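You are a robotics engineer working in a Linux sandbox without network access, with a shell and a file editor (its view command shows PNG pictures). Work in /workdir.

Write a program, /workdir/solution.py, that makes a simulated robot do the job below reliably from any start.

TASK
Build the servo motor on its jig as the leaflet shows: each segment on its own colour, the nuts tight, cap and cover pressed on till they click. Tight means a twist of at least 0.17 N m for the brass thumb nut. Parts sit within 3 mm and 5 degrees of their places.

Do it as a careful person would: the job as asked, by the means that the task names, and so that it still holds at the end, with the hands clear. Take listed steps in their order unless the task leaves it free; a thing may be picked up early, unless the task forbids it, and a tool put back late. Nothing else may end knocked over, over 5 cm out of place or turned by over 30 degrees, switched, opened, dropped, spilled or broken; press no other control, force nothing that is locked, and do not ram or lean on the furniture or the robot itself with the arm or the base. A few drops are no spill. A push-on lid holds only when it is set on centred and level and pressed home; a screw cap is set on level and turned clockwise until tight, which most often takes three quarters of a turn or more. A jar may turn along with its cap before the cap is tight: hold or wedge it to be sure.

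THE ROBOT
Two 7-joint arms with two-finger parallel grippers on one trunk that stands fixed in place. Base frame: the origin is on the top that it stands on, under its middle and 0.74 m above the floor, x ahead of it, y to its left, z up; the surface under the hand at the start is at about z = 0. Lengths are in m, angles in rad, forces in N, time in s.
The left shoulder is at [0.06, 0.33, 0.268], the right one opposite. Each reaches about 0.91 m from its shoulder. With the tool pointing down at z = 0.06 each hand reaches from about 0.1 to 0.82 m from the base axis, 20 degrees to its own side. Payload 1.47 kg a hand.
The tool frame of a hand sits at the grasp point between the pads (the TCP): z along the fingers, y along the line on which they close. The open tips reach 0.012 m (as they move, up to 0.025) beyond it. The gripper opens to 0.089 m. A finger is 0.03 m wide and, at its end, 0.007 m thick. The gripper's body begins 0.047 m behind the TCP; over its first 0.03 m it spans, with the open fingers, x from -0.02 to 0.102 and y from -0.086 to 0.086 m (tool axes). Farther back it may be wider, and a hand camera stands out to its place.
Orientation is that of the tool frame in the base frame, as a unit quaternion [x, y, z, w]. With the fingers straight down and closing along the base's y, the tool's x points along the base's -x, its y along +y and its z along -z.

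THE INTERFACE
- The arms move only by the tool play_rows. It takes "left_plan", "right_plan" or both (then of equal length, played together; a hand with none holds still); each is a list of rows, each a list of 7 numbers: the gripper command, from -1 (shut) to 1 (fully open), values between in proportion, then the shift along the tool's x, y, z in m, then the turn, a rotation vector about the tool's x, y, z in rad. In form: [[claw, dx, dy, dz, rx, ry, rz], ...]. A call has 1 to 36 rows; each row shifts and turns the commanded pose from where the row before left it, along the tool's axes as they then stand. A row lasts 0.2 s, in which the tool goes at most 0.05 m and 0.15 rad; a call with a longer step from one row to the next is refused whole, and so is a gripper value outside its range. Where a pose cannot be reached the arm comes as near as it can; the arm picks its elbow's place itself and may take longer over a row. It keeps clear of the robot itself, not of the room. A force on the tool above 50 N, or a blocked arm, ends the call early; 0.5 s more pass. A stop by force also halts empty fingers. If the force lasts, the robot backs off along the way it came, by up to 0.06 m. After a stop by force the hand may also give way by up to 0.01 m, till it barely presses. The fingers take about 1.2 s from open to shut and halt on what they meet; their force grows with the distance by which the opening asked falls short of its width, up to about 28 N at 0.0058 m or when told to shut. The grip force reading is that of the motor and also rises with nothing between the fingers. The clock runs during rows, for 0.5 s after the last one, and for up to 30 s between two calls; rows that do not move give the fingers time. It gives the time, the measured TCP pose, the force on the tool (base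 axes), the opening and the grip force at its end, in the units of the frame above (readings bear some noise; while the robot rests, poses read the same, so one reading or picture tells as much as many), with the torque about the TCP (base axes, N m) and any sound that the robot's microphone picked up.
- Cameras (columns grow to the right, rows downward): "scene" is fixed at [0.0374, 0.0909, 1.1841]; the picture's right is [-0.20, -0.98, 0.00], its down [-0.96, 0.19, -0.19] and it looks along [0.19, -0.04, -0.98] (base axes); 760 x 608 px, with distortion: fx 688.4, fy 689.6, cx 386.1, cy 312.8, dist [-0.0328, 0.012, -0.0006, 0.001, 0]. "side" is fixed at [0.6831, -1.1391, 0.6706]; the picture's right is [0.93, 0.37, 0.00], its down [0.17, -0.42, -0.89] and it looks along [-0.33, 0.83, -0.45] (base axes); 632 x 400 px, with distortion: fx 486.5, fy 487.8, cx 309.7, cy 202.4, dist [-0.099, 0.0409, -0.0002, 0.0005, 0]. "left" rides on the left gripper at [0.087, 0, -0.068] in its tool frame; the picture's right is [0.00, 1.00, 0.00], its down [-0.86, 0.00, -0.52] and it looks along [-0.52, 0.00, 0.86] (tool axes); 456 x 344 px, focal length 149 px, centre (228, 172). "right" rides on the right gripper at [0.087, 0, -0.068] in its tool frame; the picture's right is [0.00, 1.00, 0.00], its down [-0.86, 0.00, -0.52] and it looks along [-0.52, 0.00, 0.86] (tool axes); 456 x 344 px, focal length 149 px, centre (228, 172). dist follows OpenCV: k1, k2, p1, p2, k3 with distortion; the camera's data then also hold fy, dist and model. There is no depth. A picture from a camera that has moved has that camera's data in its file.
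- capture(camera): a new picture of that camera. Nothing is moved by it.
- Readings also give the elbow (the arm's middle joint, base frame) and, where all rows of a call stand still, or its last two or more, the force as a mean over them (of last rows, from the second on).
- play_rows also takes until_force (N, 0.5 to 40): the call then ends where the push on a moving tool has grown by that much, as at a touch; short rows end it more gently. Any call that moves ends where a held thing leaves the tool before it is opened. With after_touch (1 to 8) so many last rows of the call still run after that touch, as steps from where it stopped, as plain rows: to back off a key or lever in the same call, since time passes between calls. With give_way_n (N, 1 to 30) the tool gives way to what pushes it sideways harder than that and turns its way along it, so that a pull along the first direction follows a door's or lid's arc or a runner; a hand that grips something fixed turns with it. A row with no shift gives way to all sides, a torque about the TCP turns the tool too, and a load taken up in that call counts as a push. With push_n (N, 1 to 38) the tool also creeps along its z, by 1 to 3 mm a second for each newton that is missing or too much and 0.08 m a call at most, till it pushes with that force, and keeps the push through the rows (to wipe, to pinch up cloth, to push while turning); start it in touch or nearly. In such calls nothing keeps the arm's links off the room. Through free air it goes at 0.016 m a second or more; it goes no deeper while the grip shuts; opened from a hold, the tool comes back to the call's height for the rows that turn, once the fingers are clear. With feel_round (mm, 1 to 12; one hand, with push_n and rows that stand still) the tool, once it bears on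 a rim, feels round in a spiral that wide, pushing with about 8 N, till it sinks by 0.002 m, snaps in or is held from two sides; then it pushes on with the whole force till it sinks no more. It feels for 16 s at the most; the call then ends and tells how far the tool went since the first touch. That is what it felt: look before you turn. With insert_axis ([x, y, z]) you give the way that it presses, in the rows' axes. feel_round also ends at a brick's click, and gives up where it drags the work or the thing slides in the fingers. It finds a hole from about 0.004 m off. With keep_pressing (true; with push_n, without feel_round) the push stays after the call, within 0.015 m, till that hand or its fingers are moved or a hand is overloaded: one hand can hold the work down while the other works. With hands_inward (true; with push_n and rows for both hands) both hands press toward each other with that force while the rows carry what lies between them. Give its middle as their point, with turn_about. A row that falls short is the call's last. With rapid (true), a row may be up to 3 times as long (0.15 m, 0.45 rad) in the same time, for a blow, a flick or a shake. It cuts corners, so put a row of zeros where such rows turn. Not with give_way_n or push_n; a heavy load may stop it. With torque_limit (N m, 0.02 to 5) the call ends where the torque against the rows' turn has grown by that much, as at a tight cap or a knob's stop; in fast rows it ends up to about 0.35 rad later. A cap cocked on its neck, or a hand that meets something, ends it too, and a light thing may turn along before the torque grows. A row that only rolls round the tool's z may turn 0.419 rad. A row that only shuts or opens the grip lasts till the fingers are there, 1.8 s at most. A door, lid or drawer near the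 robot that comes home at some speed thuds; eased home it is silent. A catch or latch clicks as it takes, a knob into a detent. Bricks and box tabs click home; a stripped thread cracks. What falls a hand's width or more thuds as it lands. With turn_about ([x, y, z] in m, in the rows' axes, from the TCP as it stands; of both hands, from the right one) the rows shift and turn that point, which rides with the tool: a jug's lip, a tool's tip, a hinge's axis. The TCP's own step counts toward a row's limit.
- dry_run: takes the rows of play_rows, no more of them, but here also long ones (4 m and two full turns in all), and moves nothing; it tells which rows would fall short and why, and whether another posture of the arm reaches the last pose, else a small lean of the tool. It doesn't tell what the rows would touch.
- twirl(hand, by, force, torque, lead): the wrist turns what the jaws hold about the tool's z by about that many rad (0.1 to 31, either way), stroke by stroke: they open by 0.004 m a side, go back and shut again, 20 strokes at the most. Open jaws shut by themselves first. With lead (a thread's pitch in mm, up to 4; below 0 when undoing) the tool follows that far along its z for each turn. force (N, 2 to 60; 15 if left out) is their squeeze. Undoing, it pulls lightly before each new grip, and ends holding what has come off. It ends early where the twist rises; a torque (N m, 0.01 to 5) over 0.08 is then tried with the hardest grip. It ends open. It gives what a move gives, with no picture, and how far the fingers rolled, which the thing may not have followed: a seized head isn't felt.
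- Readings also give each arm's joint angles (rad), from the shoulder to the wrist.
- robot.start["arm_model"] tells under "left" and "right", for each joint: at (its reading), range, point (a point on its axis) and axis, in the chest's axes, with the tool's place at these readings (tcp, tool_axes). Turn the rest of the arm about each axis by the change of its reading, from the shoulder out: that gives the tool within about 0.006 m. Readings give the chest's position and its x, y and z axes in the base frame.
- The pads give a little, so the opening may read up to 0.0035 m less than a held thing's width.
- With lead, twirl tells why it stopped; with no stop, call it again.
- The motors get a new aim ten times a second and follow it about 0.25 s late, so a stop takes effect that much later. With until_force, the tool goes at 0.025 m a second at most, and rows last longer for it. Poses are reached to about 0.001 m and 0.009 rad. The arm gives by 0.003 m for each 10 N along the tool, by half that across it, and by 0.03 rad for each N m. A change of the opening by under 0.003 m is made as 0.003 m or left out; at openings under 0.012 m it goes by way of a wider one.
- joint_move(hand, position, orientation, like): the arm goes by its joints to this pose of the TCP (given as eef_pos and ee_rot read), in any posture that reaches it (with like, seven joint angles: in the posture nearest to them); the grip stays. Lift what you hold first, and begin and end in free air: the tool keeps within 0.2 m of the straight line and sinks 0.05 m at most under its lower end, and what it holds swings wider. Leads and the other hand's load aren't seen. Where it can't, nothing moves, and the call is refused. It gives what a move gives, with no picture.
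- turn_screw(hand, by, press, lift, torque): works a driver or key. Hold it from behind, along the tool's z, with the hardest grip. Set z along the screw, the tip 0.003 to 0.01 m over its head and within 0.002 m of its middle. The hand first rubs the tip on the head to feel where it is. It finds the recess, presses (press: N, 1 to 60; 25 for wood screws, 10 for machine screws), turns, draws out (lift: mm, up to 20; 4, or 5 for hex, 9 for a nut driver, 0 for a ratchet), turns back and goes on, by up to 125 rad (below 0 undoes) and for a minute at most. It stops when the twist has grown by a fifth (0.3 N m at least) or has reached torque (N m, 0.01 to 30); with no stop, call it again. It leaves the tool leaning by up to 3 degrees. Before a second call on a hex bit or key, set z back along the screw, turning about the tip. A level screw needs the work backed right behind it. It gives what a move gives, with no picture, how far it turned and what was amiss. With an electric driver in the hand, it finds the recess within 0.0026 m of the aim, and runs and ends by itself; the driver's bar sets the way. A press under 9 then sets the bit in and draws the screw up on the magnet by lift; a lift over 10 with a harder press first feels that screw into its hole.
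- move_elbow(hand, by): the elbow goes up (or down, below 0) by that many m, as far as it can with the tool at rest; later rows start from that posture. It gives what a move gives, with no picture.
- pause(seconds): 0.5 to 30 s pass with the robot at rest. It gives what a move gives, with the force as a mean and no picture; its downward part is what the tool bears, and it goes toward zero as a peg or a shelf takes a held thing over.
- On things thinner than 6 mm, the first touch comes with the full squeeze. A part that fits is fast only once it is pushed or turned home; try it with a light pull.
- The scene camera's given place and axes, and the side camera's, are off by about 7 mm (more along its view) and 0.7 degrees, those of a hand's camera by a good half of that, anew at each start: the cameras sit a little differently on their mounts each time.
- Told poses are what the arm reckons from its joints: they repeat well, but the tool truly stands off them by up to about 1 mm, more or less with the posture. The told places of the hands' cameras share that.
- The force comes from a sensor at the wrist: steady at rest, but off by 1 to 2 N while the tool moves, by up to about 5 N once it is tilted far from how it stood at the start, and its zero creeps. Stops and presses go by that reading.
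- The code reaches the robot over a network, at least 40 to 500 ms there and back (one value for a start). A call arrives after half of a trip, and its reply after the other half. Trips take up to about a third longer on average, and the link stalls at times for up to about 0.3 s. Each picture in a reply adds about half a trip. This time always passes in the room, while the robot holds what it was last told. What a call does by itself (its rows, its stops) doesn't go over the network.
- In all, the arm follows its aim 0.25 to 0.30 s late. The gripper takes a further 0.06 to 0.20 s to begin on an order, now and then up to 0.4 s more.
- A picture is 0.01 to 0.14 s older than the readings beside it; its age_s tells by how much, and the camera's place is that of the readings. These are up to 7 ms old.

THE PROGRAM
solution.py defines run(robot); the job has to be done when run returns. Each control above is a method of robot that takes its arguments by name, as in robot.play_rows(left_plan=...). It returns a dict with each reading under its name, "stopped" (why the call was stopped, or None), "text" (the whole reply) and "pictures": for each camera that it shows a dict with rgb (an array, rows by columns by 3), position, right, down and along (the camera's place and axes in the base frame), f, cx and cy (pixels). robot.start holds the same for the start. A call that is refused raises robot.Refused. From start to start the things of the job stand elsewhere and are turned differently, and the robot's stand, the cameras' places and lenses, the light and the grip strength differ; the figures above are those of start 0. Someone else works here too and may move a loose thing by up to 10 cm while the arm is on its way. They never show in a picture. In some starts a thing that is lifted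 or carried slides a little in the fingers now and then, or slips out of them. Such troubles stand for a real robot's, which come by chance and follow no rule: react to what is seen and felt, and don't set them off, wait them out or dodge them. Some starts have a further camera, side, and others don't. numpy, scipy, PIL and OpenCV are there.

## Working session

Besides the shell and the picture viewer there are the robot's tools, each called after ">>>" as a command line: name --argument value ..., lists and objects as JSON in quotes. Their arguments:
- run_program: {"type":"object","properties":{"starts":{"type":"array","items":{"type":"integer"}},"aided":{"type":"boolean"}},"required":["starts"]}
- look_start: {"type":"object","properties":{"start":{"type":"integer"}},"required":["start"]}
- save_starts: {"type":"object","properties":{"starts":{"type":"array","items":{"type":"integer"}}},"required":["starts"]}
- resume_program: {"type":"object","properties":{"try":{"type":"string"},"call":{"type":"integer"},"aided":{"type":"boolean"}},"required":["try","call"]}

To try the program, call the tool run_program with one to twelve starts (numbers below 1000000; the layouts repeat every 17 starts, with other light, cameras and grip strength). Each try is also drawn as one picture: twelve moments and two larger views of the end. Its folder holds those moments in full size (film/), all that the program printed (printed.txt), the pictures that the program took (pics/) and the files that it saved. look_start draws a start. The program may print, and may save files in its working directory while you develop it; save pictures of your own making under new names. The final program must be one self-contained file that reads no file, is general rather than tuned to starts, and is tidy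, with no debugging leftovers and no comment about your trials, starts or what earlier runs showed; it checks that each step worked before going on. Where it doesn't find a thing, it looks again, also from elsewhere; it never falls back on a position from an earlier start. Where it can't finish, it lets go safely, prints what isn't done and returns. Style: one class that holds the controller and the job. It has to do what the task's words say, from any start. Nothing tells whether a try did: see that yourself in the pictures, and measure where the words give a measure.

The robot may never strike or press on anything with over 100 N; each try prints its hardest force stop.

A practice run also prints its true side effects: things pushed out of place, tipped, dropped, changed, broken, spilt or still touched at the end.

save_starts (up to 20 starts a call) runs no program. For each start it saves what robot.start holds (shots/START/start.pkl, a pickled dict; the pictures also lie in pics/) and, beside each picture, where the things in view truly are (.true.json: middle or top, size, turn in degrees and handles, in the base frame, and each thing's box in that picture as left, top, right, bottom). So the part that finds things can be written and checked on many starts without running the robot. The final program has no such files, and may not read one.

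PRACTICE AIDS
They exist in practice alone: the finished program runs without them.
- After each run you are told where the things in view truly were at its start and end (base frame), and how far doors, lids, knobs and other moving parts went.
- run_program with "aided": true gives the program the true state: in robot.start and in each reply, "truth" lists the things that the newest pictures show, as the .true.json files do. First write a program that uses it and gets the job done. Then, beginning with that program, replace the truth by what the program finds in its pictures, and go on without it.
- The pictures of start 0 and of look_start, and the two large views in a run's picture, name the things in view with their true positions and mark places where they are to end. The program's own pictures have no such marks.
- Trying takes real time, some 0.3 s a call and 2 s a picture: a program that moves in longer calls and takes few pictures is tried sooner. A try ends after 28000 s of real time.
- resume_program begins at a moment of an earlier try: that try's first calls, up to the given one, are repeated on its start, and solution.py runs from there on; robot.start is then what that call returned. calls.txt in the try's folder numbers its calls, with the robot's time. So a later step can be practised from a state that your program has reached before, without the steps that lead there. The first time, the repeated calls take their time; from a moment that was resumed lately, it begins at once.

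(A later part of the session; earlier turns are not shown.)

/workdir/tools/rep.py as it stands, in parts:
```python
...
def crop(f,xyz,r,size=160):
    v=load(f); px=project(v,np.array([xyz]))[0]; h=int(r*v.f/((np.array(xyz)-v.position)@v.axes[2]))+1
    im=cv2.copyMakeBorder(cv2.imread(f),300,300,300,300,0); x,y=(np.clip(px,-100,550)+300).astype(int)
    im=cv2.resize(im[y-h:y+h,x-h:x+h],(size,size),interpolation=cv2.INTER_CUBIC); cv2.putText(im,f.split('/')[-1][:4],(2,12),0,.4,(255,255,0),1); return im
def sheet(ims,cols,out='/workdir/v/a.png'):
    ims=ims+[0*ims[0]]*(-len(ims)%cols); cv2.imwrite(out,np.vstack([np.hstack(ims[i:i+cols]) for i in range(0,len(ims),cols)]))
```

>>> run_program --starts '[2019,2020,2021,2023,2025,2026,3001,3010]' --aided true

```text
start 2019: the program ran to its end; ended at 2668 s after 1084 calls; force stops 1, the hardest at 50 N; side effects: none; picture: runs/048_start2019/film.png
truly, at the start (base frame, m): motor bearing middle [0.137, 0.043, 0.005], turned 131.0 degrees; motor bearing middle [0.525, 0.108, 0.005], turned -122.0 degrees; yellow stator segment middle [0.607, 0.217, 0.026], turned -96.0 degrees; green stator segment middle [0.379, 0.033, 0.026], turned -25.0 degrees; red stator segment middle [0.339, 0.351, 0.026], turned -80.0 degrees; yellow stator segment middle [0.438, -0.141, 0.026], turned -62.0 degrees; green stator segment middle [0.459, 0.245, 0.026], turned 102.0 degrees; red stator segment middle [0.469, -0.286, 0.026], turned -128.0 degrees; orange bus ring middle [0.292, 0.045, 0.005], turned -94.0 degrees; blue stator housing middle [0.408, -0.448, 0.034], turned -98.0 degrees; servo rotor middle [0.211, -0.323, 0.07], turned 168.0 degrees; front shield middle [0.448, -0.592, 0.014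], turned 72.0 degrees; brown lip seal middle [0.324, -0.267, 0.005], turned -156.0 degrees; black shaft spacer middle [0.288, -0.529, 0.005], turned -179.0 degrees; toothed pulley middle [0.285, -0.444, 0.011], turned -110.0 degrees; brass thumb nut middle [0.287, -0.039, 0.007], turned -96.0 degrees
truly, at the end (base frame, m): motor bearing middle [0.34, -0.15, 0.097], turned 113.0 degrees; motor bearing middle [0.34, -0.15, 0.033], turned -108.0 degrees; yellow stator segment middle [0.34, -0.119, 0.054], turned 90.0 degrees; green stator segment middle [0.367, -0.166, 0.054], turned -29.0 degrees; red stator segment middle [0.313, -0.166, 0.054], turned -150.0 degrees; yellow stator segment middle [0.34, -0.182, 0.054], turned -89.0 degrees; green stator segment middle [0.313, -0.135, 0.054], turned 150.0 degrees; red stator segment middle [0.367, -0.134, 0.054], turned 31.0 degrees; orange bus ring middle [0.34, -0.15, 0.08], turned -107.0 degrees; blue stator housing middle [0.34, -0.15, 0.062], turned -38.0 degrees; servo rotor middle [0.34, -0.15, 0.099], turned -162.0 degrees; front shield middle [0.336, -0.157, 0.105], turned 151.0 degrees; brown lip seal middle [0.34, -0.15, 0.119], turned -97.0 degrees; black shaft spacer middle [0.34, -0.15, 0.131], turned -105.0 degrees; toothed pulley middle [0.34, -0.149, 0.147], turned -50.0 degrees; brass thumb nut middle [0.313, -0.197, 0.112], turned -93.0 degrees
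the green segment does not go into its place | [put down green segment] | [over yellow segment [-0.9  0.3  4.4] tilt 1] | the yellow segment does not go into its place | [put down yellow segment] | SLIP yellow segment after 14s foot 53 d_jig 32 | -> [  8.2 -34.6  28. ] tilt 117 | the yellow segment is not in its place | the fingers met something on their way to the yellow segment | the fingers did not close on the yellow segment | the fingers did not close on the yellow segment | [put down yellow segment] | [put down yellow segment] | SLIP nut after 9s foot 38 d_jig 133 | -> [13.1  5.5 12. ] tilt 90 | [put down nut] | pressed True 0.0 | SLIP cap after 8s foot 11 d_jig 254 | pressed True -0.3
built 20 calls 1084 sim 2667.6 real 3094

start 2020: the program ran to its end; ended at 2402 s after 1088 calls; force stops 0; side effects: none; picture: runs/048_start2020/film.png
truly, at the start (base frame, m): motor bearing middle [0.343, 0.197, 0.005], turned -10.0 degrees; motor bearing middle [0.131, 0.117, 0.005], turned 112.0 degrees; yellow stator segment middle [0.352, 0.036, 0.026], turned -113.0 degrees; green stator segment middle [0.21, 0.027, 0.026], turned 85.0 degrees; red stator segment middle [0.286, 0.148, 0.026], turned 143.0 degrees; yellow stator segment middle [0.337, 0.418, 0.026], turned -22.0 degrees; green stator segment middle [0.291, 0.06, 0.026], turned -157.0 degrees; red stator segment middle [0.094, 0.017, 0.026], turned -14.0 degrees; orange bus ring middle [0.488, 0.237, 0.005], turned -95.0 degrees; blue stator housing middle [0.102, -0.121, 0.034], turned 17.0 degrees; servo rotor middle [0.385, -0.033, 0.07], turned -18.0 degrees; front shield middle [0.567, -0.397, 0.014], turned 43.0 degrees; brown lip seal middle [0.357, -0.355, 0.005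], turned 61.0 degrees; black shaft spacer middle [0.211, -0.3, 0.005], turned 130.0 degrees; toothed pulley middle [0.23, -0.393, 0.011], turned 8.0 degrees; brass thumb nut middle [0.142, -0.233, 0.007], turned 89.0 degrees
truly, at the end (base frame, m): motor bearing middle [0.29, -0.1, 0.033], turned -99.0 degrees; motor bearing middle [0.29, -0.1, 0.097], turned 99.0 degrees; yellow stator segment middle [0.29, -0.069, 0.054], turned 89.0 degrees; green stator segment middle [0.263, -0.084, 0.054], turned 149.0 degrees; red stator segment middle [0.317, -0.085, 0.054], turned 31.0 degrees; yellow stator segment middle [0.29, -0.131, 0.054], turned -90.0 degrees; green stator segment middle [0.317, -0.115, 0.054], turned -31.0 degrees; red stator segment middle [0.263, -0.115, 0.054], turned -149.0 degrees; orange bus ring middle [0.29, -0.1, 0.08], turned -124.0 degrees; blue stator housing middle [0.29, -0.1, 0.062], turned -101.0 degrees; servo rotor middle [0.29, -0.1, 0.099], turned -33.0 degrees; front shield middle [0.285, -0.107, 0.105], turned 150.0 degrees; brown lip seal middle [0.29, -0.1, 0.119], turned 112.0 degrees; black shaft spacer middle [0.289, -0.1, 0.131], turned 160.0 degrees; toothed pulley middle [0.289, -0.1, 0.147], turned 68.0 degrees; brass thumb nut middle [0.263, -0.147, 0.112], turned 69.0 degrees
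no hand can take the red segment | the fingers did not close on the red segment | the red segment is no longer where it was seen | the red segment is no longer where it was seen | the fingers did not close on the red segment | the red segment is no longer where it was seen | the red segment is no longer where it was seen | [put down red segment] | the fingers did not close on the housing | pressed 0.3 | pressed True -0.5
built 20 calls 1088 sim 2401.8 real 2604

start 2021: the program ran to its end; ended at 1492 s after 791 calls; force stops 0; side effects: none; picture: runs/048_start2021/film.png
truly, at the start (base frame, m): motor bearing middle [0.259, 0.122, 0.005], turned -167.0 degrees; motor bearing middle [0.295, 0.198, 0.005], turned 71.0 degrees; yellow stator segment middle [0.415, 0.018, 0.026], turned 165.0 degrees; green stator segment middle [0.448, 0.19, 0.026], turned 91.0 degrees; red stator segment middle [0.43, 0.329, 0.026], turned 62.0 degrees; yellow stator segment middle [0.242, 0.403, 0.026], turned 79.0 degrees; green stator segment middle [0.381, 0.406, 0.026], turned -144.0 degrees; red stator segment middle [0.37, 0.271, 0.026], turned -104.0 degrees; orange bus ring middle [0.57, 0.267, 0.005], turned 140.0 degrees; blue stator housing middle [0.375, -0.366, 0.034], turned 30.0 degrees; servo rotor middle [0.239, -0.033, 0.07], turned 1.0 degrees; front shield middle [0.388, -0.528, 0.014], turned 46.0 degrees; brown lip seal middle [0.455, -0.113, 0.005], turned -157.0 degrees; black shaft spacer middle [0.57, -0.36, 0.005], turned 13.0 degrees; toothed pulley middle [0.26, -0.473, 0.011], turned -14.0 degrees; brass thumb nut middle [0.163, -0.437, 0.007], turned -155.0 degrees
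truly, at the end (base frame, m): motor bearing middle [0.34, -0.1, 0.097], turned 52.0 degrees; motor bearing middle [0.34, -0.1, 0.033], turned 84.0 degrees; yellow stator segment middle [0.34, -0.131, 0.054], turned -90.0 degrees; green stator segment middle [0.313, -0.085, 0.054], turned 150.0 degrees; red stator segment middle [0.313, -0.115, 0.054], turned -150.0 degrees; yellow stator segment middle [0.34, -0.069, 0.054], turned 89.0 degrees; green stator segment middle [0.367, -0.116, 0.054], turned -30.0 degrees; red stator segment middle [0.367, -0.085, 0.054], turned 30.0 degrees; orange bus ring middle [0.34, -0.1, 0.08], turned 75.0 degrees; blue stator housing middle [0.34, -0.1, 0.062], turned 72.0 degrees; servo rotor middle [0.34, -0.1, 0.099], turned 0.0 degrees; front shield middle [0.336, -0.108, 0.106], turned 151.0 degrees; brown lip seal middle [0.455, -0.113, 0.005], turned -157.0 degrees; black shaft spacer middle [0.57, -0.36, 0.005], turned 13.0 degrees; toothed pulley middle [0.26, -0.473, 0.011], turned -14.0 degrees; brass thumb nut middle [0.394, -0.1, 0.113], turned -82.0 degrees
 -5.6 26. ] tilt 0 | SLIP bearing after 8s foot 131 d_jig 111 | -> [-1.2 13.5  5. ] tilt 0 | SLIP nut after 13s foot 96 d_jig 119 | -> [-280.2 -277.2    7. ] tilt 0 | the fingers met something on their way to the nut | the fingers met something on their way to the nut | no hand can take the nut | the fingers met something on their way to the nut | the fingers met something on their way to the nut | the nut is no longer where it was seen | the nut is no longer where it was seen | the fingers did not close on the nut | no hand can take the nut | the nut is no longer where it was seen | the nut is no longer where it was seen | Not done: nut, seal, spacer, pulley, cover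, cap, tightening the nuts
built 13 calls 791 sim 1492.4 real 1539

start 2023: the program ran to its end; ended at 1399 s after 864 calls; force stops 0; side effects: bin  s24 was pushed out of place; picture: runs/048_start2023/film.png
truly, at the start (base frame, m): motor bearing middle [0.169, 0.106, 0.005], turned 122.0 degrees; motor bearing middle [0.465, 0.078, 0.005], turned -80.0 degrees; yellow stator segment middle [0.329, 0.353, 0.026], turned 98.0 degrees; green stator segment middle [0.44, -0.007, 0.026], turned -22.0 degrees; red stator segment middle [0.354, 0.257, 0.026], turned 170.0 degrees; yellow stator segment middle [0.247, 0.526, 0.026], turned -173.0 degrees; green stator segment middle [0.209, 0.354, 0.026], turned 116.0 degrees; red stator segment middle [0.291, 0.172, 0.026], turned -33.0 degrees; orange bus ring middle [0.452, 0.333, 0.005], turned 64.0 degrees; blue stator housing middle [0.151, -0.071, 0.034], turned -170.0 degrees; servo rotor middle [0.079, -0.17, 0.07], turned -94.0 degrees; front shield middle [0.426, -0.364, 0.014], turned 91.0 degrees; brown lip seal middle [0.292, -0.245, 0.005], turned -33.0 degrees; black shaft spacer middle [0.548, -0.343, 0.005], turned 97.0 degrees; toothed pulley middle [0.143, -0.433, 0.011], turned 170.0 degrees; brass thumb nut middle [0.248, -0.102, 0.007], turned -54.0 degrees
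truly, at the end (base frame, m): motor bearing middle [0.34, 0.0, 0.033], turned 174.0 degrees; motor bearing middle [0.465, 0.078, 0.005], turned -80.0 degrees; yellow stator segment middle [0.537, 0.008, 0.025], turned 175.0 degrees; green stator segment middle [0.313, 0.016, 0.054], turned 150.0 degrees; red stator segment middle [0.368, 0.017, 0.054], turned 30.0 degrees; yellow stator segment middle [0.34, -0.032, 0.054], turned -90.0 degrees; green stator segment middle [0.368, -0.016, 0.054], turned -30.0 degrees; red stator segment middle [0.312, -0.016, 0.054], turned -151.0 degrees; orange bus ring middle [0.452, 0.333, 0.005], turned 64.0 degrees; blue stator housing middle [0.151, -0.071, 0.034], turned -170.0 degrees; servo rotor middle [0.079, -0.17, 0.07], turned -94.0 degrees; front shield middle [0.426, -0.364, 0.014], turned 91.0 degrees; brown lip seal middle [0.292, -0.245, 0.005], turned -33.0 degrees; black shaft spacer middle [0.548, -0.343, 0.005], turned 97.0 degrees; toothed pulley middle [0.143, -0.433, 0.011], turned 170.0 degrees; brass thumb nut middle [0.248, -0.102, 0.007], turned -54.0 degrees
3.9  26. ] tilt 147 | the fingers met something on their way to the yellow segment | [put down green segment] | the fingers met something on their way to the yellow segment | the fingers met something on their way to the yellow segment | the fingers met something on their way to the yellow segment | the fingers met something on their way to the yellow segment | the fingers did not close on the yellow segment | the fingers did not close on the yellow segment | the fingers met something on their way to the yellow segment | the fingers did not close on the yellow segment | Not done: bearing, yellow segment, ring, rotor, housing, shield, nut, seal, spacer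, pulley, cover, cap, tightening the nuts
built 6 calls 864 sim 1398.8 real 1399

start 2025: the program ran to its end; ended at 1995 s after 712 calls; force stops 0; side effects: none; picture: runs/048_start2025/film.png
truly, at the start (base frame, m): motor bearing middle [0.484, 0.38, 0.005], turned -80.0 degrees; motor bearing middle [0.327, 0.025, 0.005], turned 163.0 degrees; yellow stator segment middle [0.315, 0.113, 0.026], turned -75.0 degrees; green stator segment middle [0.434, 0.155, 0.026], turned 58.0 degrees; red stator segment middle [0.456, 0.043, 0.026], turned -122.0 degrees; yellow stator segment middle [0.385, 0.006, 0.026], turned 121.0 degrees; green stator segment middle [0.402, 0.329, 0.026], turned -2.0 degrees; red stator segment middle [0.157, 0.081, 0.026], turned 82.0 degrees; orange bus ring middle [0.615, 0.306, 0.005], turned 141.0 degrees; blue stator housing middle [0.397, -0.437, 0.034], turned 170.0 degrees; servo rotor middle [0.295, -0.313, 0.07], turned -175.0 degrees; front shield middle [0.437, -0.573, 0.014], turned 89.0 degrees; brown lip seal middle [0.305, -0.5, 0.005], turned -7.0 degrees; black shaft spacer middle [0.229, -0.229, 0.005], turned 91.0 degrees; toothed pulley middle [0.221, -0.381, 0.011], turned -20.0 degrees; brass thumb nut middle [0.154, -0.161, 0.007], turned 178.0 degrees
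truly, at the end (base frame, m): motor bearing middle [0.34, -0.1, 0.033], turned -97.0 degrees; motor bearing middle [0.34, -0.1, 0.097], turned 145.0 degrees; yellow stator segment middle [0.34, -0.131, 0.054], turned -88.0 degrees; green stator segment middle [0.368, -0.116, 0.054], turned -29.0 degrees; red stator segment middle [0.313, -0.116, 0.054], turned -150.0 degrees; yellow stator segment middle [0.34, -0.069, 0.054], turned 91.0 degrees; green stator segment middle [0.313, -0.084, 0.054], turned 150.0 degrees; red stator segment middle [0.367, -0.084, 0.054], turned 28.0 degrees; orange bus ring middle [0.34, -0.1, 0.08], turned 82.0 degrees; blue stator housing middle [0.34, -0.1, 0.062], turned -129.0 degrees; servo rotor middle [0.34, -0.1, 0.099], turned -130.0 degrees; front shield middle [0.336, -0.108, 0.105], turned 150.0 degrees; brown lip seal middle [0.34, -0.1, 0.119], turned 70.0 degrees; black shaft spacer middle [0.34, -0.1, 0.131], turned 121.0 degrees; toothed pulley middle [0.34, -0.1, 0.147], turned 40.0 degrees; brass thumb nut middle [0.313, -0.147, 0.112], turned 139.0 degrees
pressed True -0.3
built 20 calls 712 sim 1994.6 real 2412

start 2026: the program ran to its end; ended at 2539 s after 866 calls; force stops 0; side effects: none; picture: runs/048_start2026/film.png
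truly, at the start (base frame, m): motor bearing middle [0.431, 0.144, 0.005], turned 0.0 degrees; motor bearing middle [0.163, 0.236, 0.005], turned -167.0 degrees; yellow stator segment middle [0.325, -0.006, 0.026], turned 120.0 degrees; green stator segment middle [0.079, 0.139, 0.026], turned 47.0 degrees; red stator segment middle [0.626, 0.297, 0.026], turned -114.0 degrees; yellow stator segment middle [0.137, -0.096, 0.026], turned -169.0 degrees; green stator segment middle [0.287, 0.052, 0.026], turned -25.0 degrees; red stator segment middle [0.434, -0.004, 0.026], turned -159.0 degrees; orange bus ring middle [0.317, 0.163, 0.005], turned -6.0 degrees; blue stator housing middle [0.448, -0.464, 0.034], turned -68.0 degrees; servo rotor middle [0.3, -0.512, 0.07], turned 10.0 degrees; front shield middle [0.391, -0.624, 0.014], turned -24.0 degrees; brown lip seal middle [0.194, -0.125, 0.005], turned 18.0 degrees; black shaft spacer middle [0.323, -0.249, 0.005], turned 143.0 degrees; toothed pulley middle [0.24, -0.35, 0.011], turned 11.0 degrees; brass thumb nut middle [0.312, -0.294, 0.007], turned -2.0 degrees
truly, at the end (base frame, m): motor bearing middle [0.34, -0.15, 0.033], turned 41.0 degrees; motor bearing middle [0.34, -0.15, 0.097], turned 133.0 degrees; yellow stator segment middle [0.34, -0.119, 0.054], turned 91.0 degrees; red stator segment middle [0.368, -0.134, 0.054], turned 30.0 degrees; yellow stator segment middle [0.34, -0.182, 0.054], turned -90.0 degrees; green stator segment middle [0.313, -0.134, 0.054], turned 149.0 degrees; red stator segment middle [0.312, -0.166, 0.054], turned -149.0 degrees; orange bus ring middle [0.34, -0.15, 0.08], turned -37.0 degrees; blue stator housing middle [0.34, -0.15, 0.062], turned -8.0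 degrees; servo rotor middle [0.34, -0.15, 0.099], turned 71.0 degrees; front shield middle [0.336, -0.143, 0.105], turned 31.0 degrees; brown lip seal middle [0.34, -0.15, 0.119], turned -12.0 degrees; black shaft spacer middle [0.34, -0.15, 0.131], turned -97.0 degrees; toothed pulley middle [0.34, -0.15, 0.147], turned 41.0 degrees; brass thumb nut middle [0.313, -0.103, 0.112], turned 79.0 degrees; brass thumb nut middle [0.394, -0.15, 0.112], turned 175.0 degrees
the left arm cannot carry the green segment there | [put down green segment] | the left arm cannot carry the green segment there | [put down green segment] | the left arm cannot carry the green segment there | [put down green segment] | [over green segment [ 3.5  1.8 12.5] tilt 0] | the green segment does not go into its place | [put down green segment] | [put down red segment] | [over housing [-1.6  1.7  0.4] tilt 0] | the cover is no longer where it was seen | [put down cover] | pressed True 0.1 | pressed True 0.3
built 20 calls 866 sim 2538.5 real 3055

start 3001: the program ran to its end; ended at 570 s after 315 calls; force stops 0; side effects: sm ring is still touched; picture: runs/048_start3001/film.png
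truly, at the start (base frame, m): motor bearing middle [0.242, -0.107, 0.005], turned -3.0 degrees; motor bearing middle [0.409, 0.1, 0.005], turned -56.0 degrees; yellow stator segment middle [0.581, 0.128, 0.026], turned -137.0 degrees; green stator segment middle [0.135, 0.037, 0.026], turned 17.0 degrees; red stator segment middle [0.119, 0.1, 0.026], turned 88.0 degrees; yellow stator segment middle [0.239, 0.052, 0.026], turned 109.0 degrees; green stator segment middle [0.392, -0.134, 0.026], turned 150.0 degrees; red stator segment middle [0.344, 0.103, 0.026], turned -65.0 degrees; orange bus ring middle [0.224, 0.234, 0.005], turned 3.0 degrees; blue stator housing middle [0.198, -0.448, 0.034], turned -110.0 degrees; servo rotor middle [0.355, -0.404, 0.07], turned -113.0 degrees; front shield middle [0.479, -0.612, 0.014], turned -171.0 degrees; brown lip seal middle [0.194, -0.272, 0.005], turned 31.0 degrees; black shaft spacer middle [0.42, -0.5, 0.005], turned -119.0 degrees; toothed pulley middle [0.334, -0.531, 0.011], turned -53.0 degrees; brass thumb nut middle [0.342, -0.469, 0.007], turned -132.0 degrees
truly, at the end (base frame, m): motor bearing middle [0.242, -0.107, 0.005], turned -3.0 degrees; motor bearing middle [0.409, 0.1, 0.005], turned -56.0 degrees; yellow stator segment middle [0.581, 0.128, 0.026], turned -137.0 degrees; green stator segment middle [0.135, 0.037, 0.026], turned 17.0 degrees; red stator segment middle [0.119, 0.1, 0.026], turned 88.0 degrees; yellow stator segment middle [0.239, 0.052, 0.026], turned 109.0 degrees; green stator segment middle [0.392, -0.134, 0.026], turned 150.0 degrees; red stator segment middle [0.344, 0.103, 0.026], turned -65.0 degrees; orange bus ring middle [0.226, 0.232, 0.055], turned -53.0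 degrees; blue stator housing middle [0.198, -0.448, 0.034], turned -110.0 degrees; servo rotor middle [0.355, -0.404, 0.07], turned -113.0 degrees; front shield middle [0.479, -0.612, 0.014], turned -171.0 degrees; brown lip seal middle [0.194, -0.272, 0.005], turned 31.0 degrees; black shaft spacer middle [0.42, -0.5, 0.005], turned -119.0 degrees; toothed pulley middle [0.334, -0.531, 0.011], turned -53.0 degrees; brass thumb nut middle [0.342, -0.469, 0.007], turned -132.0 degrees
teps farther than a row can; nothing moved | [put down ring] | row 1 steps farther than a row can; nothing moved | [put down ring] | row 1 steps farther than a row can; nothing moved | [put down ring] | row 1 steps farther than a row can; nothing moved | FAIL ring ^
Refused: row 1 steps farther than a row can; nothing moved
 | [put down ring] | EXC  ~^^^^^
           ~~~~~~~~~~~~^^
Refused: row 1 steps farther than a row can; nothing moved

built 0 calls 315 sim 564.2 real 535

start 3010: the program ran to its end; ended at 1688 s after 1012 calls; force stops 2, the hardest at 50 N; side effects: none; picture: runs/048_start3010/film.png
truly, at the start (base frame, m): motor bearing middle [0.415, 0.511, 0.005], turned 90.0 degrees; motor bearing middle [0.149, 0.433, 0.005], turned 52.0 degrees; yellow stator segment middle [0.256, 0.605, 0.026], turned -27.0 degrees; green stator segment middle [0.319, 0.46, 0.026], turned -93.0 degrees; red stator segment middle [0.386, 0.264, 0.026], turned -166.0 degrees; yellow stator segment middle [0.258, 0.251, 0.026], turned 132.0 degrees; green stator segment middle [0.341, 0.56, 0.026], turned 105.0 degrees; red stator segment middle [0.308, 0.315, 0.026], turned -146.0 degrees; orange bus ring middle [0.583, 0.515, 0.005], turned -129.0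 degrees; blue stator housing middle [0.121, -0.12, 0.034], turned -114.0 degrees; servo rotor middle [0.274, -0.052, 0.07], turned -87.0 degrees; front shield middle [0.571, -0.186, 0.014], turned -148.0 degrees; brown lip seal middle [0.247, -0.371, 0.005], turned 78.0 degrees; black shaft spacer middle [0.241, 0.089, 0.005], turned 29.0 degrees; toothed pulley middle [0.365, -0.288, 0.011], turned -151.0 degrees; brass thumb nut middle [0.433, 0.058, 0.007], turned 83.0 degrees
truly, at the end (base frame, m): motor bearing middle [0.415, 0.511, 0.005], turned 90.0 degrees; motor bearing middle [0.149, 0.433, 0.005], turned 52.0 degrees; yellow stator segment middle [0.256, 0.605, 0.026], turned -27.0 degrees; green stator segment middle [0.319, 0.46, 0.026], turned -93.0 degrees; red stator segment middle [0.386, 0.264, 0.026], turned -166.0 degrees; yellow stator segment middle [0.258, 0.251, 0.026], turned 132.0 degrees; green stator segment middle [0.341, 0.56, 0.026], turned 105.0 degrees; red stator segment middle [0.308, 0.315, 0.026], turned -146.0 degrees; orange bus ring middle [0.583, 0.515, 0.005], turned -129.0 degrees; blue stator housing middle [0.121, -0.12, 0.034], turned -114.0 degrees; servo rotor middle [0.274, -0.052, 0.07], turned -87.0 degrees; front shield middle [0.571, -0.186, 0.014], turned -148.0 degrees; brown lip seal middle [0.388, -0.356, 0.005], turned -82.0 degrees; black shaft spacer middle [0.241, 0.089, 0.005], turned 29.0 degrees; toothed pulley middle [0.365, -0.288, 0.011], turned -151.0 degrees; brass thumb nut middle [0.433, 0.058, 0.007], turned 83.0 degrees
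d: stopped in row 3 (left hand): the force on the tool passed its limit at 50 N (the readings are from after the stop); the commanded pose is now the measured one | the fingers met something on their way to the ring | no hand can take the ring | the fingers did not close on the ring | the fingers met something on their way to the ring | FAIL ring ^^^^^^^
  File "/workdir/job.py", line 1166, in lose
    raise RuntimeError(trouble)
RuntimeError: the fingers met something on their way to the ring
 | [put down cap] | [put down cap] | the cap is no longer where it was seen | [put down cap] | the cap is no longer where it was seen | [put down nut] | [put down nut] | [put down nut] | [put down nut]
built 0 calls 1012 sim 1687.6 real 1588
```

```bash
cd /workdir; cat > tools/tr.sh <<'E'
#!/bin/sh
# troubles of a run
grep -a -n '^##' runs/$1/log.txt | grep -av 'inspect\|inhand\|## done\|slipped out' | sed 's/  */ /g; s/array//g; s/## //; s/gripcost/g/' | cut -c1-${W:-170}
E
sh tools/tr.sh 048_start2023 | sed -n '2,200p' | grep -a -A48 -m1 -B4 SLIP
```

```text
73:==== STEP bearing call 71
78:take bearing left cost 0.1 g 0.0 seat [339.6 0.2 165.2]
96:SLIP bearing after 16s foot 38 d_jig 0
98:-> [ 0.4 -0.1 33. ] tilt 0
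102:==== STEP bearing call 92
108:felt bearing 0.1
113:==== STEP green segment call 100
119:take green segment left cost 5.3 g 1.8 seat [372. 171. 225.]
131:SLIP green segment after 5s foot 80 d_jig 103
133:-> [-2.6 -8.1 26. ] tilt 0
135:==== STEP green segment call 115
153:stock 5 [('green segment', '', [210.0, 354.0], 0, 0.27, ''), ('green segment', '', [440.0, -7.0], 0, 0.57, '')] 1
157:fallen green segment call 135 upright [440. -7.2 337.7] foot 0 true (([440., -7., 26.]), 0, -22.0)
158:take green segment right cost 5.3 g 1.8 seat [372. 171. 225.]
176:fallen green segment call 152 upright [371.7 170.6 225.4] foot 0 true (([372., 171., 26.]), 0, -135.0)
177:take green segment right cost 0.1 g 0.0 seat [312.3 15.9 150.3]
197:==== STEP red segment call 169
202:take red segment right cost 0.2 g 0.0 seat [312.5 -16.1 210.3]
224:==== STEP yellow segment call 190
233:take yellow segment left cost 0.2 g 0.0 seat [339.7 -31.8 270.2]
251:caught yellow segment 31.1
255:caught yellow segment 31.3
259:caught yellow segment 33.4
263:caught yellow segment 31.0
267:caught yellow segment 33.0
271:caught yellow segment 31.2
275:caught yellow segment 31.3
279:caught yellow segment 31.9
283:caught yellow segment 32.5
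287:caught yellow segment 34.9
291:caught yellow segment 37.0
295:caught yellow segment 37.2
296:the yellow segment does not go into its place
301:SLIP yellow segment after 63s foot 125 d_jig 99
303:-> [100.7 33.9 26. ] tilt 147
305:==== STEP yellow segment call 250
322:stock 5 [('yellow segment', '', [250.0, 524.0], 0, 0.54, ''), ('yellow segment', 'L', [540.0, 8.0], 0, 0.28, '')] 2
326:fallen yellow segment call 269 upright [547.3 4.8 355. ] foot 0 true (([536., 8., 26.]), 147, 175.0)
327:take yellow segment right cost 12.2 g 0.0 seat [340.3 -31.9 270.3]
332:the fingers met something on their way to the yellow segment
333:==== STEP yellow segment call 273
353:stock 5 [('yellow segment', '', [250.0, 524.0], 0, 0.54, ''), ('yellow segment', '', [547.0, 5.0], 0, 0.28, 'LOST')] 1
360:take yellow segment left cost 0.3 g 0.0 seat [339.7 -31.8 270.2]
383:==== STEP green segment call 316
389:take green segment left cost 5.0 g 1.8 seat [162. 66. 45.]
410:take green segment left cost 0.2 g 0.0 seat [367.3 -15.7 330.2]
432:==== STEP red segment call 356
437:take red segment left cost 0.2 g 0.0 seat [367.3 16.3 30.2]
459:==== STEP yellow segment call 377
475:stock 5 [('yellow segment', '', [547.0, 5.0], 0, 0.28, 'LOST')] 2
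533:stock 21 [('yellow segment', '', [586.0, -638.0], 0, 0.27, '')] 11
```

```bash
cd /workdir && sh tools/tr.sh 048_start2021 | grep -a -A45 -B3 'SLIP nut'
```

```text
549:take shield right cost 0.1 g 0.0 seat [340.9 -99.4 239.7]
572:==== STEP nut call 468
576:take nut right cost 1.1 g 1.0 seat [394.9 -99.7 199.7]
587:SLIP nut after 13s foot 96 d_jig 119
589:-> [-280.2 -277.2 7. ] tilt 0
591:==== STEP nut call 482
604:stock 5 [('nut', '', [164.0, -434.0], 0, 0.71, ''), ('nut', '', [383.0, -207.0], 0, 0.48, ''), ('nut', 'L', [416.0, -203.0], 0, 0.39, '')] 1
608:fallen nut call 497 inverted [ 409.4 -208.8 0. ] foot 0 true None
609:take nut right cost 40.4 g 2.5 seat [288. 192. 180.]
614:the fingers met something on their way to the nut
617:==== STEP nut call 503
630:stock 5 [('nut', '', [164.0, -434.0], 0, 0.71, ''), ('nut', 'L', [379.0, -208.0], 0, 0.48, ''), ('nut', 'L', [346.0, -154.0], 12, 0.25, '')] 1
638:fallen nut call 522 upright [ 385.2 -207.2 0. ] foot 0 true None
639:take nut left cost 1.8 g 0.0 seat [394.5 -98.4 160.5]
645:the fingers met something on their way to the nut
648:==== STEP nut call 529
664:stock 5 [('nut', '', [164.0, -434.0], 0, 0.71, ''), ('nut', '', [385.0, -207.0], 0, 0.48, 'LOST'), ('nut', 'L', [346.0, -154.0], 12, 0.25, '')] 1
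665:no hand can take the nut
666:==== STEP nut call 544
679:stock 5 [('nut', '', [164.0, -434.0], 0, 0.71, ''), ('nut', '', [385.0, -207.0], 0, 0.48, 'LOST'), ('nut', 'L', [346.0, -154.0], 12, 0.25, 'LOST')] 1
694:stock 5 [('nut', '', [164.0, -434.0], 0, 0.71, ''), ('nut', '', [385.0, -207.0], 0, 0.48, 'LOST'), ('nut', 'L', [346.0, -154.0], 12, 0.25, 'LOST')] 1
700:take nut right cost 1.9 g 1.8 seat [394.9 -99.7 179.7]
718:caught nut 115.4
737:felt nut -0.7
742:==== STEP nut call 610
757:stock 5 [('nut', 'L', [379.0, -210.0], 0, 0.5, ''), ('nut', '', [412.0, -208.0], 0, 0.31, '')] 1
775:fallen nut call 641 upright [ 385.6 -208. 0. ] foot 0 true None
783:fallen nut call 648 upright [ 385.3 -207.3 0. ] foot 0 true None
784:take nut left cost 55.7 g 1.0 seat [313. -52.4 120.5]
788:the fingers met something on their way to the nut
791:==== STEP nut call 653
808:stock 5 [('nut', '', [412.0, -208.0], 0, 0.31, ''), ('nut', 'L', [423.0, -36.0], 12, 0.26, '')] 2
812:fallen nut call 672 inverted [ 409.7 -209.2 0. ] foot 0 true None
813:take nut right cost 4.9 g 0.0 seat [351. 192. 240.]
818:the fingers met something on their way to the nut
821:==== STEP nut call 678
834:stock 5 [('nut', 'L', [423.0, -36.0], 12, 0.26, ''), ('nut', 'L', [373.0, -14.0], 12, 0.25, '')] 2
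842:fallen nut call 697 lying [423. -36. 94.4] foot 12 LOST true None
843:the nut is no longer where it was seen
844:==== STEP nut call 697
862:stock 5 [('nut', 'L', [373.0, -14.0], 12, 0.25, ''), ('nut', 'L', [410.0, -195.0], 12, 0.44, '')] 1
866:fallen nut call 717 lying [373. -14. 81.1] foot 12 LOST true None
867:the nut is no longer where it was seen
868:==== STEP nut call 717
883:stock 5 [('nut', 'L', [410.0, -195.0], 12, 0.44, ''), ('nut', 'L', [345.0, -45.0], 12, 0.26, '')] 1
887:fallen nut call 734 lying [ 411.6 -203.4 240.5] foot 12 true None
888:take nut right cost 6.9 g 1.8 seat [309. 192. 225.]
895:the fingers did not close on the nut
898:==== STEP nut call 742
```

```bash
cd /workdir && cat > tools/t3.py <<'E'
from rep import *
def between(d,a,b): return [f for f in sorted(glob.glob(f'/workdir/runs/{d}/0*.png')) if a<=int(f.split('/')[-1][:4])<=b]
ims=[]
for f in between('048_start2021',482,497)[:6]+[between('048_start2021',522,522)[0],between('048_start2021',641,641)[0],between('048_start2021',672,672)[0],between('048_start2021',734,734)[0]]: ims.append(crop(f,[.397,-.203,.012],.07,240))
for f in between('048_start2023',250,270)[-5:]: ims.append(crop(f,[.537,.008,.02],.08,240))
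sheet(ims,5)
E
python3 tools/t3.py; sed -n '226,300p' runs/048_start2023/log.txt | sed 's/  */ /g' | cut -c1-150 | grep -av 'until_force.: 3}' | head -62
```

```text
192 t=314 joint r [ 493.3 -375.5 362.2] y=119 w=24.1 F=[-0.1, 0.2, -0.2] [-0.0, -0.1, -0.1, 1.8, -0.0, 1.5, 1.0] [317] 
193 t=316 joint r [ 272.6 -748.1 359.9] y=117 w=24.1 F=[0.0, 0.7, 0.2] [-1.0, -0.0, -0.1, 1.7, 0.0, 1.5, 0.0] [319] 
194 t=318 joint l [366.6 475.8 384.9] y=-122 w=0.0 F=[0.0, -0.3, -0.5] [-0.4, -0.4, -0.0, 2.0, -0.0, 1.6, 0.6] [322] 
195 t=319 joint l [275.5 282.9 359.5] y=-128 w=0.0 F=[0.2, -0.2, -0.2] [0.2, -0.9, -0.0, 2.3, -0.0, 1.7, 1.1] [323] 
196 t=322 play_ l [275.4 284.3 106.1] y=-128 w=0.0 F=[0.2, -0.4, -0.1] [325] 
197 capture left
## inspect yellow segment left shift [-0.5 1.6] err [-0.5 1.1] 0.3 0
## take yellow segment left cost 0.2 gripcost 0.0 seat [339.7 -31.8 270.2]
198 t=324 play_ l [275.2 284.1 105.6] y=-128 w=28.1 F=[0.3, -0.3, -0.2] [327] 
199 t=326 joint l [324.1 353.8 105.3] y=-172 w=28.1 F=[0.2, -0.5, -0.4] [-0.1, -0.5, -0.0, 2.9, -0.0, 0.8, 0.1] [328] 
200 t=326 play_ l [324.1 353.1 96.5] y=-172 w=28.1 F=[0.2, -0.4, -0.2] [328] 
201 t=329 play_ l [324. 353.3 56.4] y=-172 w=28.1 F=[0.3, -0.3, -0.2] {'until_force': 6} [330] 
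202 t=330 play_ l [324. 353.3 56.3] y=-172 w=18.2 F=[0.1, -0.3, -0.2] [331] 
203 capture left
## grasp yellow segment inhand err [ 0.5 0. -0.5] tilt 1
204 t=332 play_ l [323.5 353.1 62.5] y=-172 w=18.2 F=[0.2, -0.4, -1.3] [333] 
205 t=333 play_ l [323.5 353.5 79.9] y=-172 w=18.2 F=[0.3, -0.4, -1.4] [335] 
206 t=341 play_ l [359.9 25.9 183.9] y=20 w=18.2 F=[0.3, -0.3, -1.4] [343] 
207 t=343 play_ l [344. -31.7 184.1] y=0 w=18.2 F=[0.3, -0.2, -1.4] [345] 
208 t=343 play_ l [344.3 -31.6 184.2] y=0 w=18.2 F=[0.4, -0.2, -1.3] [346] 
209 t=344 play_ l [344.1 -31.5 146. ] y=0 w=18.2 F=[0.1, -0.5, -1.2] [347] 
210 t=348 play_ l [344.5 -31.5 93.7] y=0 w=18.2 F=[0.1, -0.2, -1.3] {'until_force': 6} [350] 
211 capture left
## over yellow segment inhand err [0.9 0.5 2.9] tilt 0
212 t=350 play_ l [344.5 -31.7 87.4] y=0 w=18.2 F=[0.1, -0.4, 0.1] {'until_force': 2.5} [353] row 8: TOUCH
## caught yellow segment 31.1
213 t=351 play_ l [344.2 -31.7 90.1] y=0 w=18.2 F=[0.1, -0.3, -1.5] [354] 
215 t=353 play_ l [345.6 -32.2 87.6] y=0 w=18.2 F=[0.1, -0.4, -0.1] {'until_force': 2.5} [357] row 5: TOUCH
## caught yellow segment 31.3
216 t=354 play_ l [345.5 -31.8 90.1] y=0 w=18.2 F=[0.0, -0.3, -1.5] [358] 
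218 t=356 play_ l [343.8 -31.7 89.7] y=0 w=18.2 F=[1.1, -0.7, -1.2] {'until_force': 2.5} [360] row 3: TOUCH
## caught yellow segment 33.4
219 t=357 play_ l [343.8 -31.8 92.2] y=0 w=18.2 F=[2.7, -1.7, -2.3] [361] 
221 t=360 play_ l [344.9 -32.3 87.3] y=-0 w=18.2 F=[0.2, -0.3, -0.1] {'until_force': 2.5} [364] row 7: TOUCH
## caught yellow segment 31.0
222 t=360 play_ l [345.4 -32.6 90. ] y=-0 w=18.2 F=[-0.3, 0.2, -1.4] [365] 
224 t=362 play_ l [344.3 -31. 89.3] y=0 w=18.2 F=[0.8, -0.9, -1.2] {'until_force': 2.5} [368] row 3: TOUCH
## caught yellow segment 33.0
225 t=363 play_ l [344.2 -31.1 91.9] y=0 w=18.2 F=[0.6, -0.8, -1.8] [369] 
227 t=366 play_ l [344. -32.3 87.5] y=-0 w=18.2 F=[0.2, 0.5, -0.1] {'until_force': 2.5} [372] row 7: TOUCH
## caught yellow segment 31.2
228 t=367 play_ l [343.9 -32.3 90. ] y=0 w=18.2 F=[0.9, 1.5, -1.7] [373] 
230 t=369 play_ l [344.9 -31.1 87.6] y=0 w=18.2 F=[-0.1, -0.2, 0.1] {'until_force': 2.5} [377] row 5: TOUCH
## caught yellow segment 31.3
231 t=370 play_ l [344.8 -31. 90.1] y=0 w=18.2 F=[0.3, -0.6, -1.5] [378] 
233 t=372 play_ l [346. -32. 88.2] y=-0 w=18.2 F=[-0.5, -0.7, -1.7] {'until_force': 2.5} [380] row 4: TOUCH
## caught yellow segment 31.9
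234 t=373 play_ l [346. -32.3 91. ] y=0 w=18.2 F=[-2.1, -0.9, -1.1] [381] 
236 t=376 play_ l [343.6 -32. 88.8] y=0 w=18.2 F=[3.0, -1.8, -2.2] {'until_force': 2.5} [384] row 4: TOUCH
## caught yellow segment 32.5
237 t=376 play_ l [343.5 -31.9 90.9] y=0 w=18.2 F=[2.9, -1.8, -2.5] [385] 
239 t=378 play_ l [345.6 -32.5 91.2] y=0 w=18.2 F=[-0.5, 0.3, -1.8] {'until_force': 2.5} [388] row 2: TOUCH
## caught yellow segment 34.9
240 t=379 play_ l [346.6 -33. 93.8] y=0 w=18.2 F=[0.1, -0.3, -1.5] [389] 
242 t=382 play_ l [343.1 -31.4 93.3] y=0 w=18.2 F=[0.4, -0.5, -0.3] {'until_force': 2.5} [391] row 3: TOUCH
## caught yellow segment 37.0
243 t=382 play_ l [342.5 -30.3 95.2] y=0 w=18.2 F=[0.4, -0.4, -1.3] [392] 
245 t=385 play_ l [346.7 -30.5 93.5] y=0 w=18.2 F=[0.1, -0.5, -0.3] {'until_force': 2.5} [395] row 5: TOUCH
## caught yellow segment 37.2
## the yellow segment does not go into its place
246 t=386 play_ l [345.8 -29.9 100.3] y=0 w=18.2 F=[0.1, -0.3, -1.5] [396] 
247 t=388 play_ l [346.1 -30. 213.5] y=0 w=18.2 F=[0.1, -0.2, -1.5] [398] 
```

View /workdir/v/a.png

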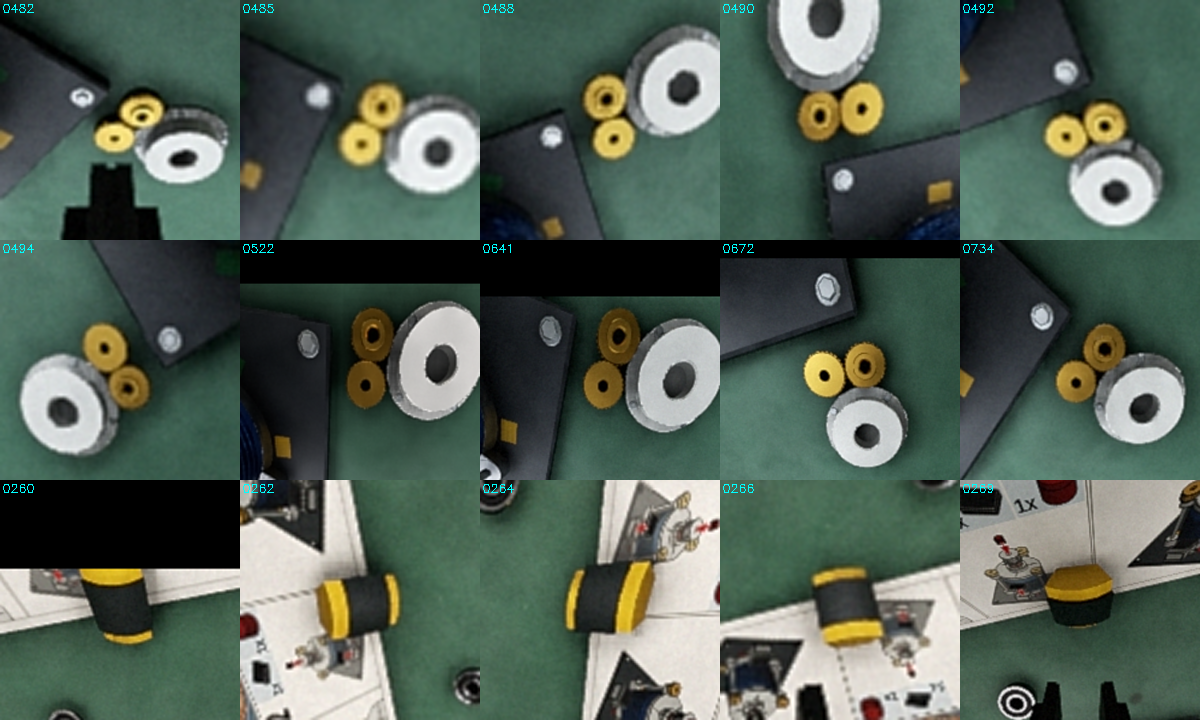

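```bash
cd /workdir && W=150 sh tools/tr.sh 048_start2020 | grep -a -B3 -A30 -m1 'no hand can' ; echo; grep -a -B12 -m1 'cannot carry' runs/048_start2026/log.txt | sed 's/  */ /g' | cut -c1-250; echo; grep -a -B5 -m1 'REFUSED' runs/048_start3001/log.txt | sed 's/  */ /g' | cut -c1-200; echo; grep -a -B6 '50 N' runs/048_start2019/log.txt | sed 's/  */ /g' | cut -c1-170
```

```text
278:caught green segment 33.1
282:caught green segment 34.1
291:==== STEP red segment call 243
292:no hand can take the red segment
293:==== STEP red segment call 243
309:stock 5 [('red segment', '', [283.0, -64.0], 79, 0.44, '')] 2
313:fallen red segment call 261 lying [285.3 -69.1 173.3] foot 79 true (([317., -85., 54.]), 0, 30.0)
314:take red segment right cost 5.0 g 1.0 seat [351. 171. 225.]
321:the fingers did not close on the red segment
324:==== STEP red segment call 269
338:stock 5 [('red segment', '', [352.0, -309.0], 0, 0.26, '')] 3
342:fallen red segment call 285 upright [ 351.5 -309. 183.2] foot 0 LOST true (([317., -85., 54.]), 0, 30.0)
343:the red segment is no longer where it was seen
344:==== STEP red segment call 285
357:stock 5 [('red segment', '', [324.0, -127.0], 79, 0.44, '')] 2
361:fallen red segment call 300 upright [ 324.5 -126.5 195. ] foot 79 LOST true (([317., -85., 54.]), 0, 30.0)
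362:the red segment is no longer where it was seen
363:==== STEP red segment call 300
377:stock 5 [('red segment', 'L', [300.0, -100.0], 79, 0.26, '')] 2
381:fallen red segment call 316 upright [303. -96. 322.9] foot 79 true (([317., -85., 54.]), 0, 30.0)
389:fallen red segment call 323 lying [300.5 -99.1 24.9] foot 79 true (([317., -85., 54.]), 0, 30.0)
397:fallen red segment call 330 upright [303.1 -93. 463.8] foot 79 true (([317., -85., 54.]), 0, 30.0)
398:take red segment right cost 3.2 g 0.0 seat [330. 108. 135.]
405:the fingers did not close on the red segment
406:==== STEP red segment call 336
419:stock 5 [('red segment', '', [303.0, -93.0], 79, 0.26, 'LOST')] 2
475:stock 21 [('red segment', '', [160.0, 433.0], 0, 0.27, '')] 8
482:fallen red segment call 409 upright [160. 433. 180.] foot 0 LOST true (([94., 17., 26.]), 0, -14.0)
483:the red segment is no longer where it was seen
484:==== STEP red segment call 409
497:stock 5 [('red segment', '', [160.0, 433.0], 0, 0.27, 'LOST')] 2
550:stock 21 [('red segment', '', [186.0, 412.0], 0, 0.23, '')] 9
557:fallen red segment call 479 upright [185.5 412. 111.4] foot 0 LOST true (([94., 17., 26.]), 0, -14.0)
558:the red segment is no longer where it was seen

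208 t=415 joint l [ 75.1 142.4 131.7] y=137 w=28.1 F=[-0.5, 0.7, 0.2] [1.5, -1.1, 0.0, 3.1, 0.0, 1.1, 0.7] [394] 
209 t=416 play_ l [ 75.4 142.5 95.9] y=137 w=28.1 F=[-0.7, 0.6, 0.4] [395] 
210 t=420 play_ l [ 75.8 142. 56.2] y=137 w=28.1 F=[-0.6, 0.6, 0.4] {'until_force': 6} [397] 
211 t=421 play_ l [ 75.7 142.3 56.1] y=137 w=18.0 F=[-1.0, 0.6, 0.7] [398] 
212 capture left
## grasp green segment inhand err [ 0.8 0.2 -0.5] tilt 1
213 t=423 play_ l [ 75.3 142.3 62.9] y=137 w=18.0 F=[-0.7, 0.7, -0.6] [401] 
214 t=425 play_ l [ 75.5 142.6 80.1] y=137 w=18.0 F=[-0.7, 0.5, -0.5] [403] 
215 t=433 play_ l [ 380.5 -123. 184.2] y=60 w=18.0 F=[-0.8, 0.8, -0.8] [413] left hand out of reach, approached as far as the arm can: row 32 (row 32: joint 1 at its end (1 is at the shoulder); short by 0.015 m and 0.0 rad)
216 t=434 play_ l [ 380.6 -122.6 184.3] y=60 w=18.0 F=[-0.7, 0.8, -0.8] [414] left hand out of reach, approached as far as the arm can: row 1 (row 1: joint 1 at its end (1 is at the shoulder); short by 0.006 m and 0.0 rad)
217 t=436 play_ l [ 380.5 -123.4 184.3] y=60 w=18.0 F=[-0.5, 1.1, -1.1] [416] left hand out of reach, approached as far as the arm can: row 1 (row 1: joint 1 at its end (1 is at the shoulder); short by 0.006 m and 0.0 rad)
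218 t=437 play_ l [ 380.4 -123.7 184.7] y=60 w=18.0 F=[-0.7, 0.9, -0.8] [418] left hand out of reach, approached as far as the arm can: row 1 (row 1: joint 1 at its end (1 is at the shoulder); short by 0.006 m and 0.0 rad)
## the left arm cannot carry the green segment there

304 t=559 play_ l [227.6 234.3 47. ] y=60 w=80.3 F=[-0.1, 1.0, -1.0] [513] 
305 t=561 play_ l [222.7 226.4 57.1] y=60 w=80.3 F=[-0.2, 0.5, -0.7] [517] left hand out of reach, approached as far as the arm can: row 7 (row 7: the arm would meet the robot's body; short by 0.002 m
## the left arm cannot turn the ring over
306 t=563 play_ l [223. 226.4 63.2] y=60 w=80.3 F=[-0.1, 0.4, -0.7] [520] 
307 t=564 play_ l [222.2 226.6 72.3] y=60 w=80.3 F=[-0.1, 0.5, -0.5] [522] 
308 play_rows REFUSED row 1 steps farther than a row can; nothing moved {}

285 capture right
## fallen yellow segment call 285 lying [ 352.4 -220.6 90.7] foot 12 true (array([ 353., -218., 26.]), 110, 108.0)
## take yellow segment right cost 5.7 gripcost 0.8 seat [498. 87. 45.]
286 t=508 play_ r [ 348.3 -308.9 85.1] y=-92 w=50.4 F=[0.0, -0.7, -0.6] [492] 
287 t=510 play_ r [ 348.1 -309.2 158.7] y=-92 w=50.4 F=[-0.4, -0.7, -0.5] [494] 
288 t=511 joint r [ 352.6 -224.9 158. ] y=-90 w=50.4 F=[-0.1, -0.1, -0.4] [0.3, -0.5, 0.0, 2.7, -0.0, 0.9, -1.2] [495] 
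289 t=517 play_ r [ 352.7 -224.9 70.7] y=-90 w=50.4 F=[-0.3, -0.9, -0.7] {'until_force': 6} [500] row 25: the force on the tool passed its limit at 50 N (the readings are
```

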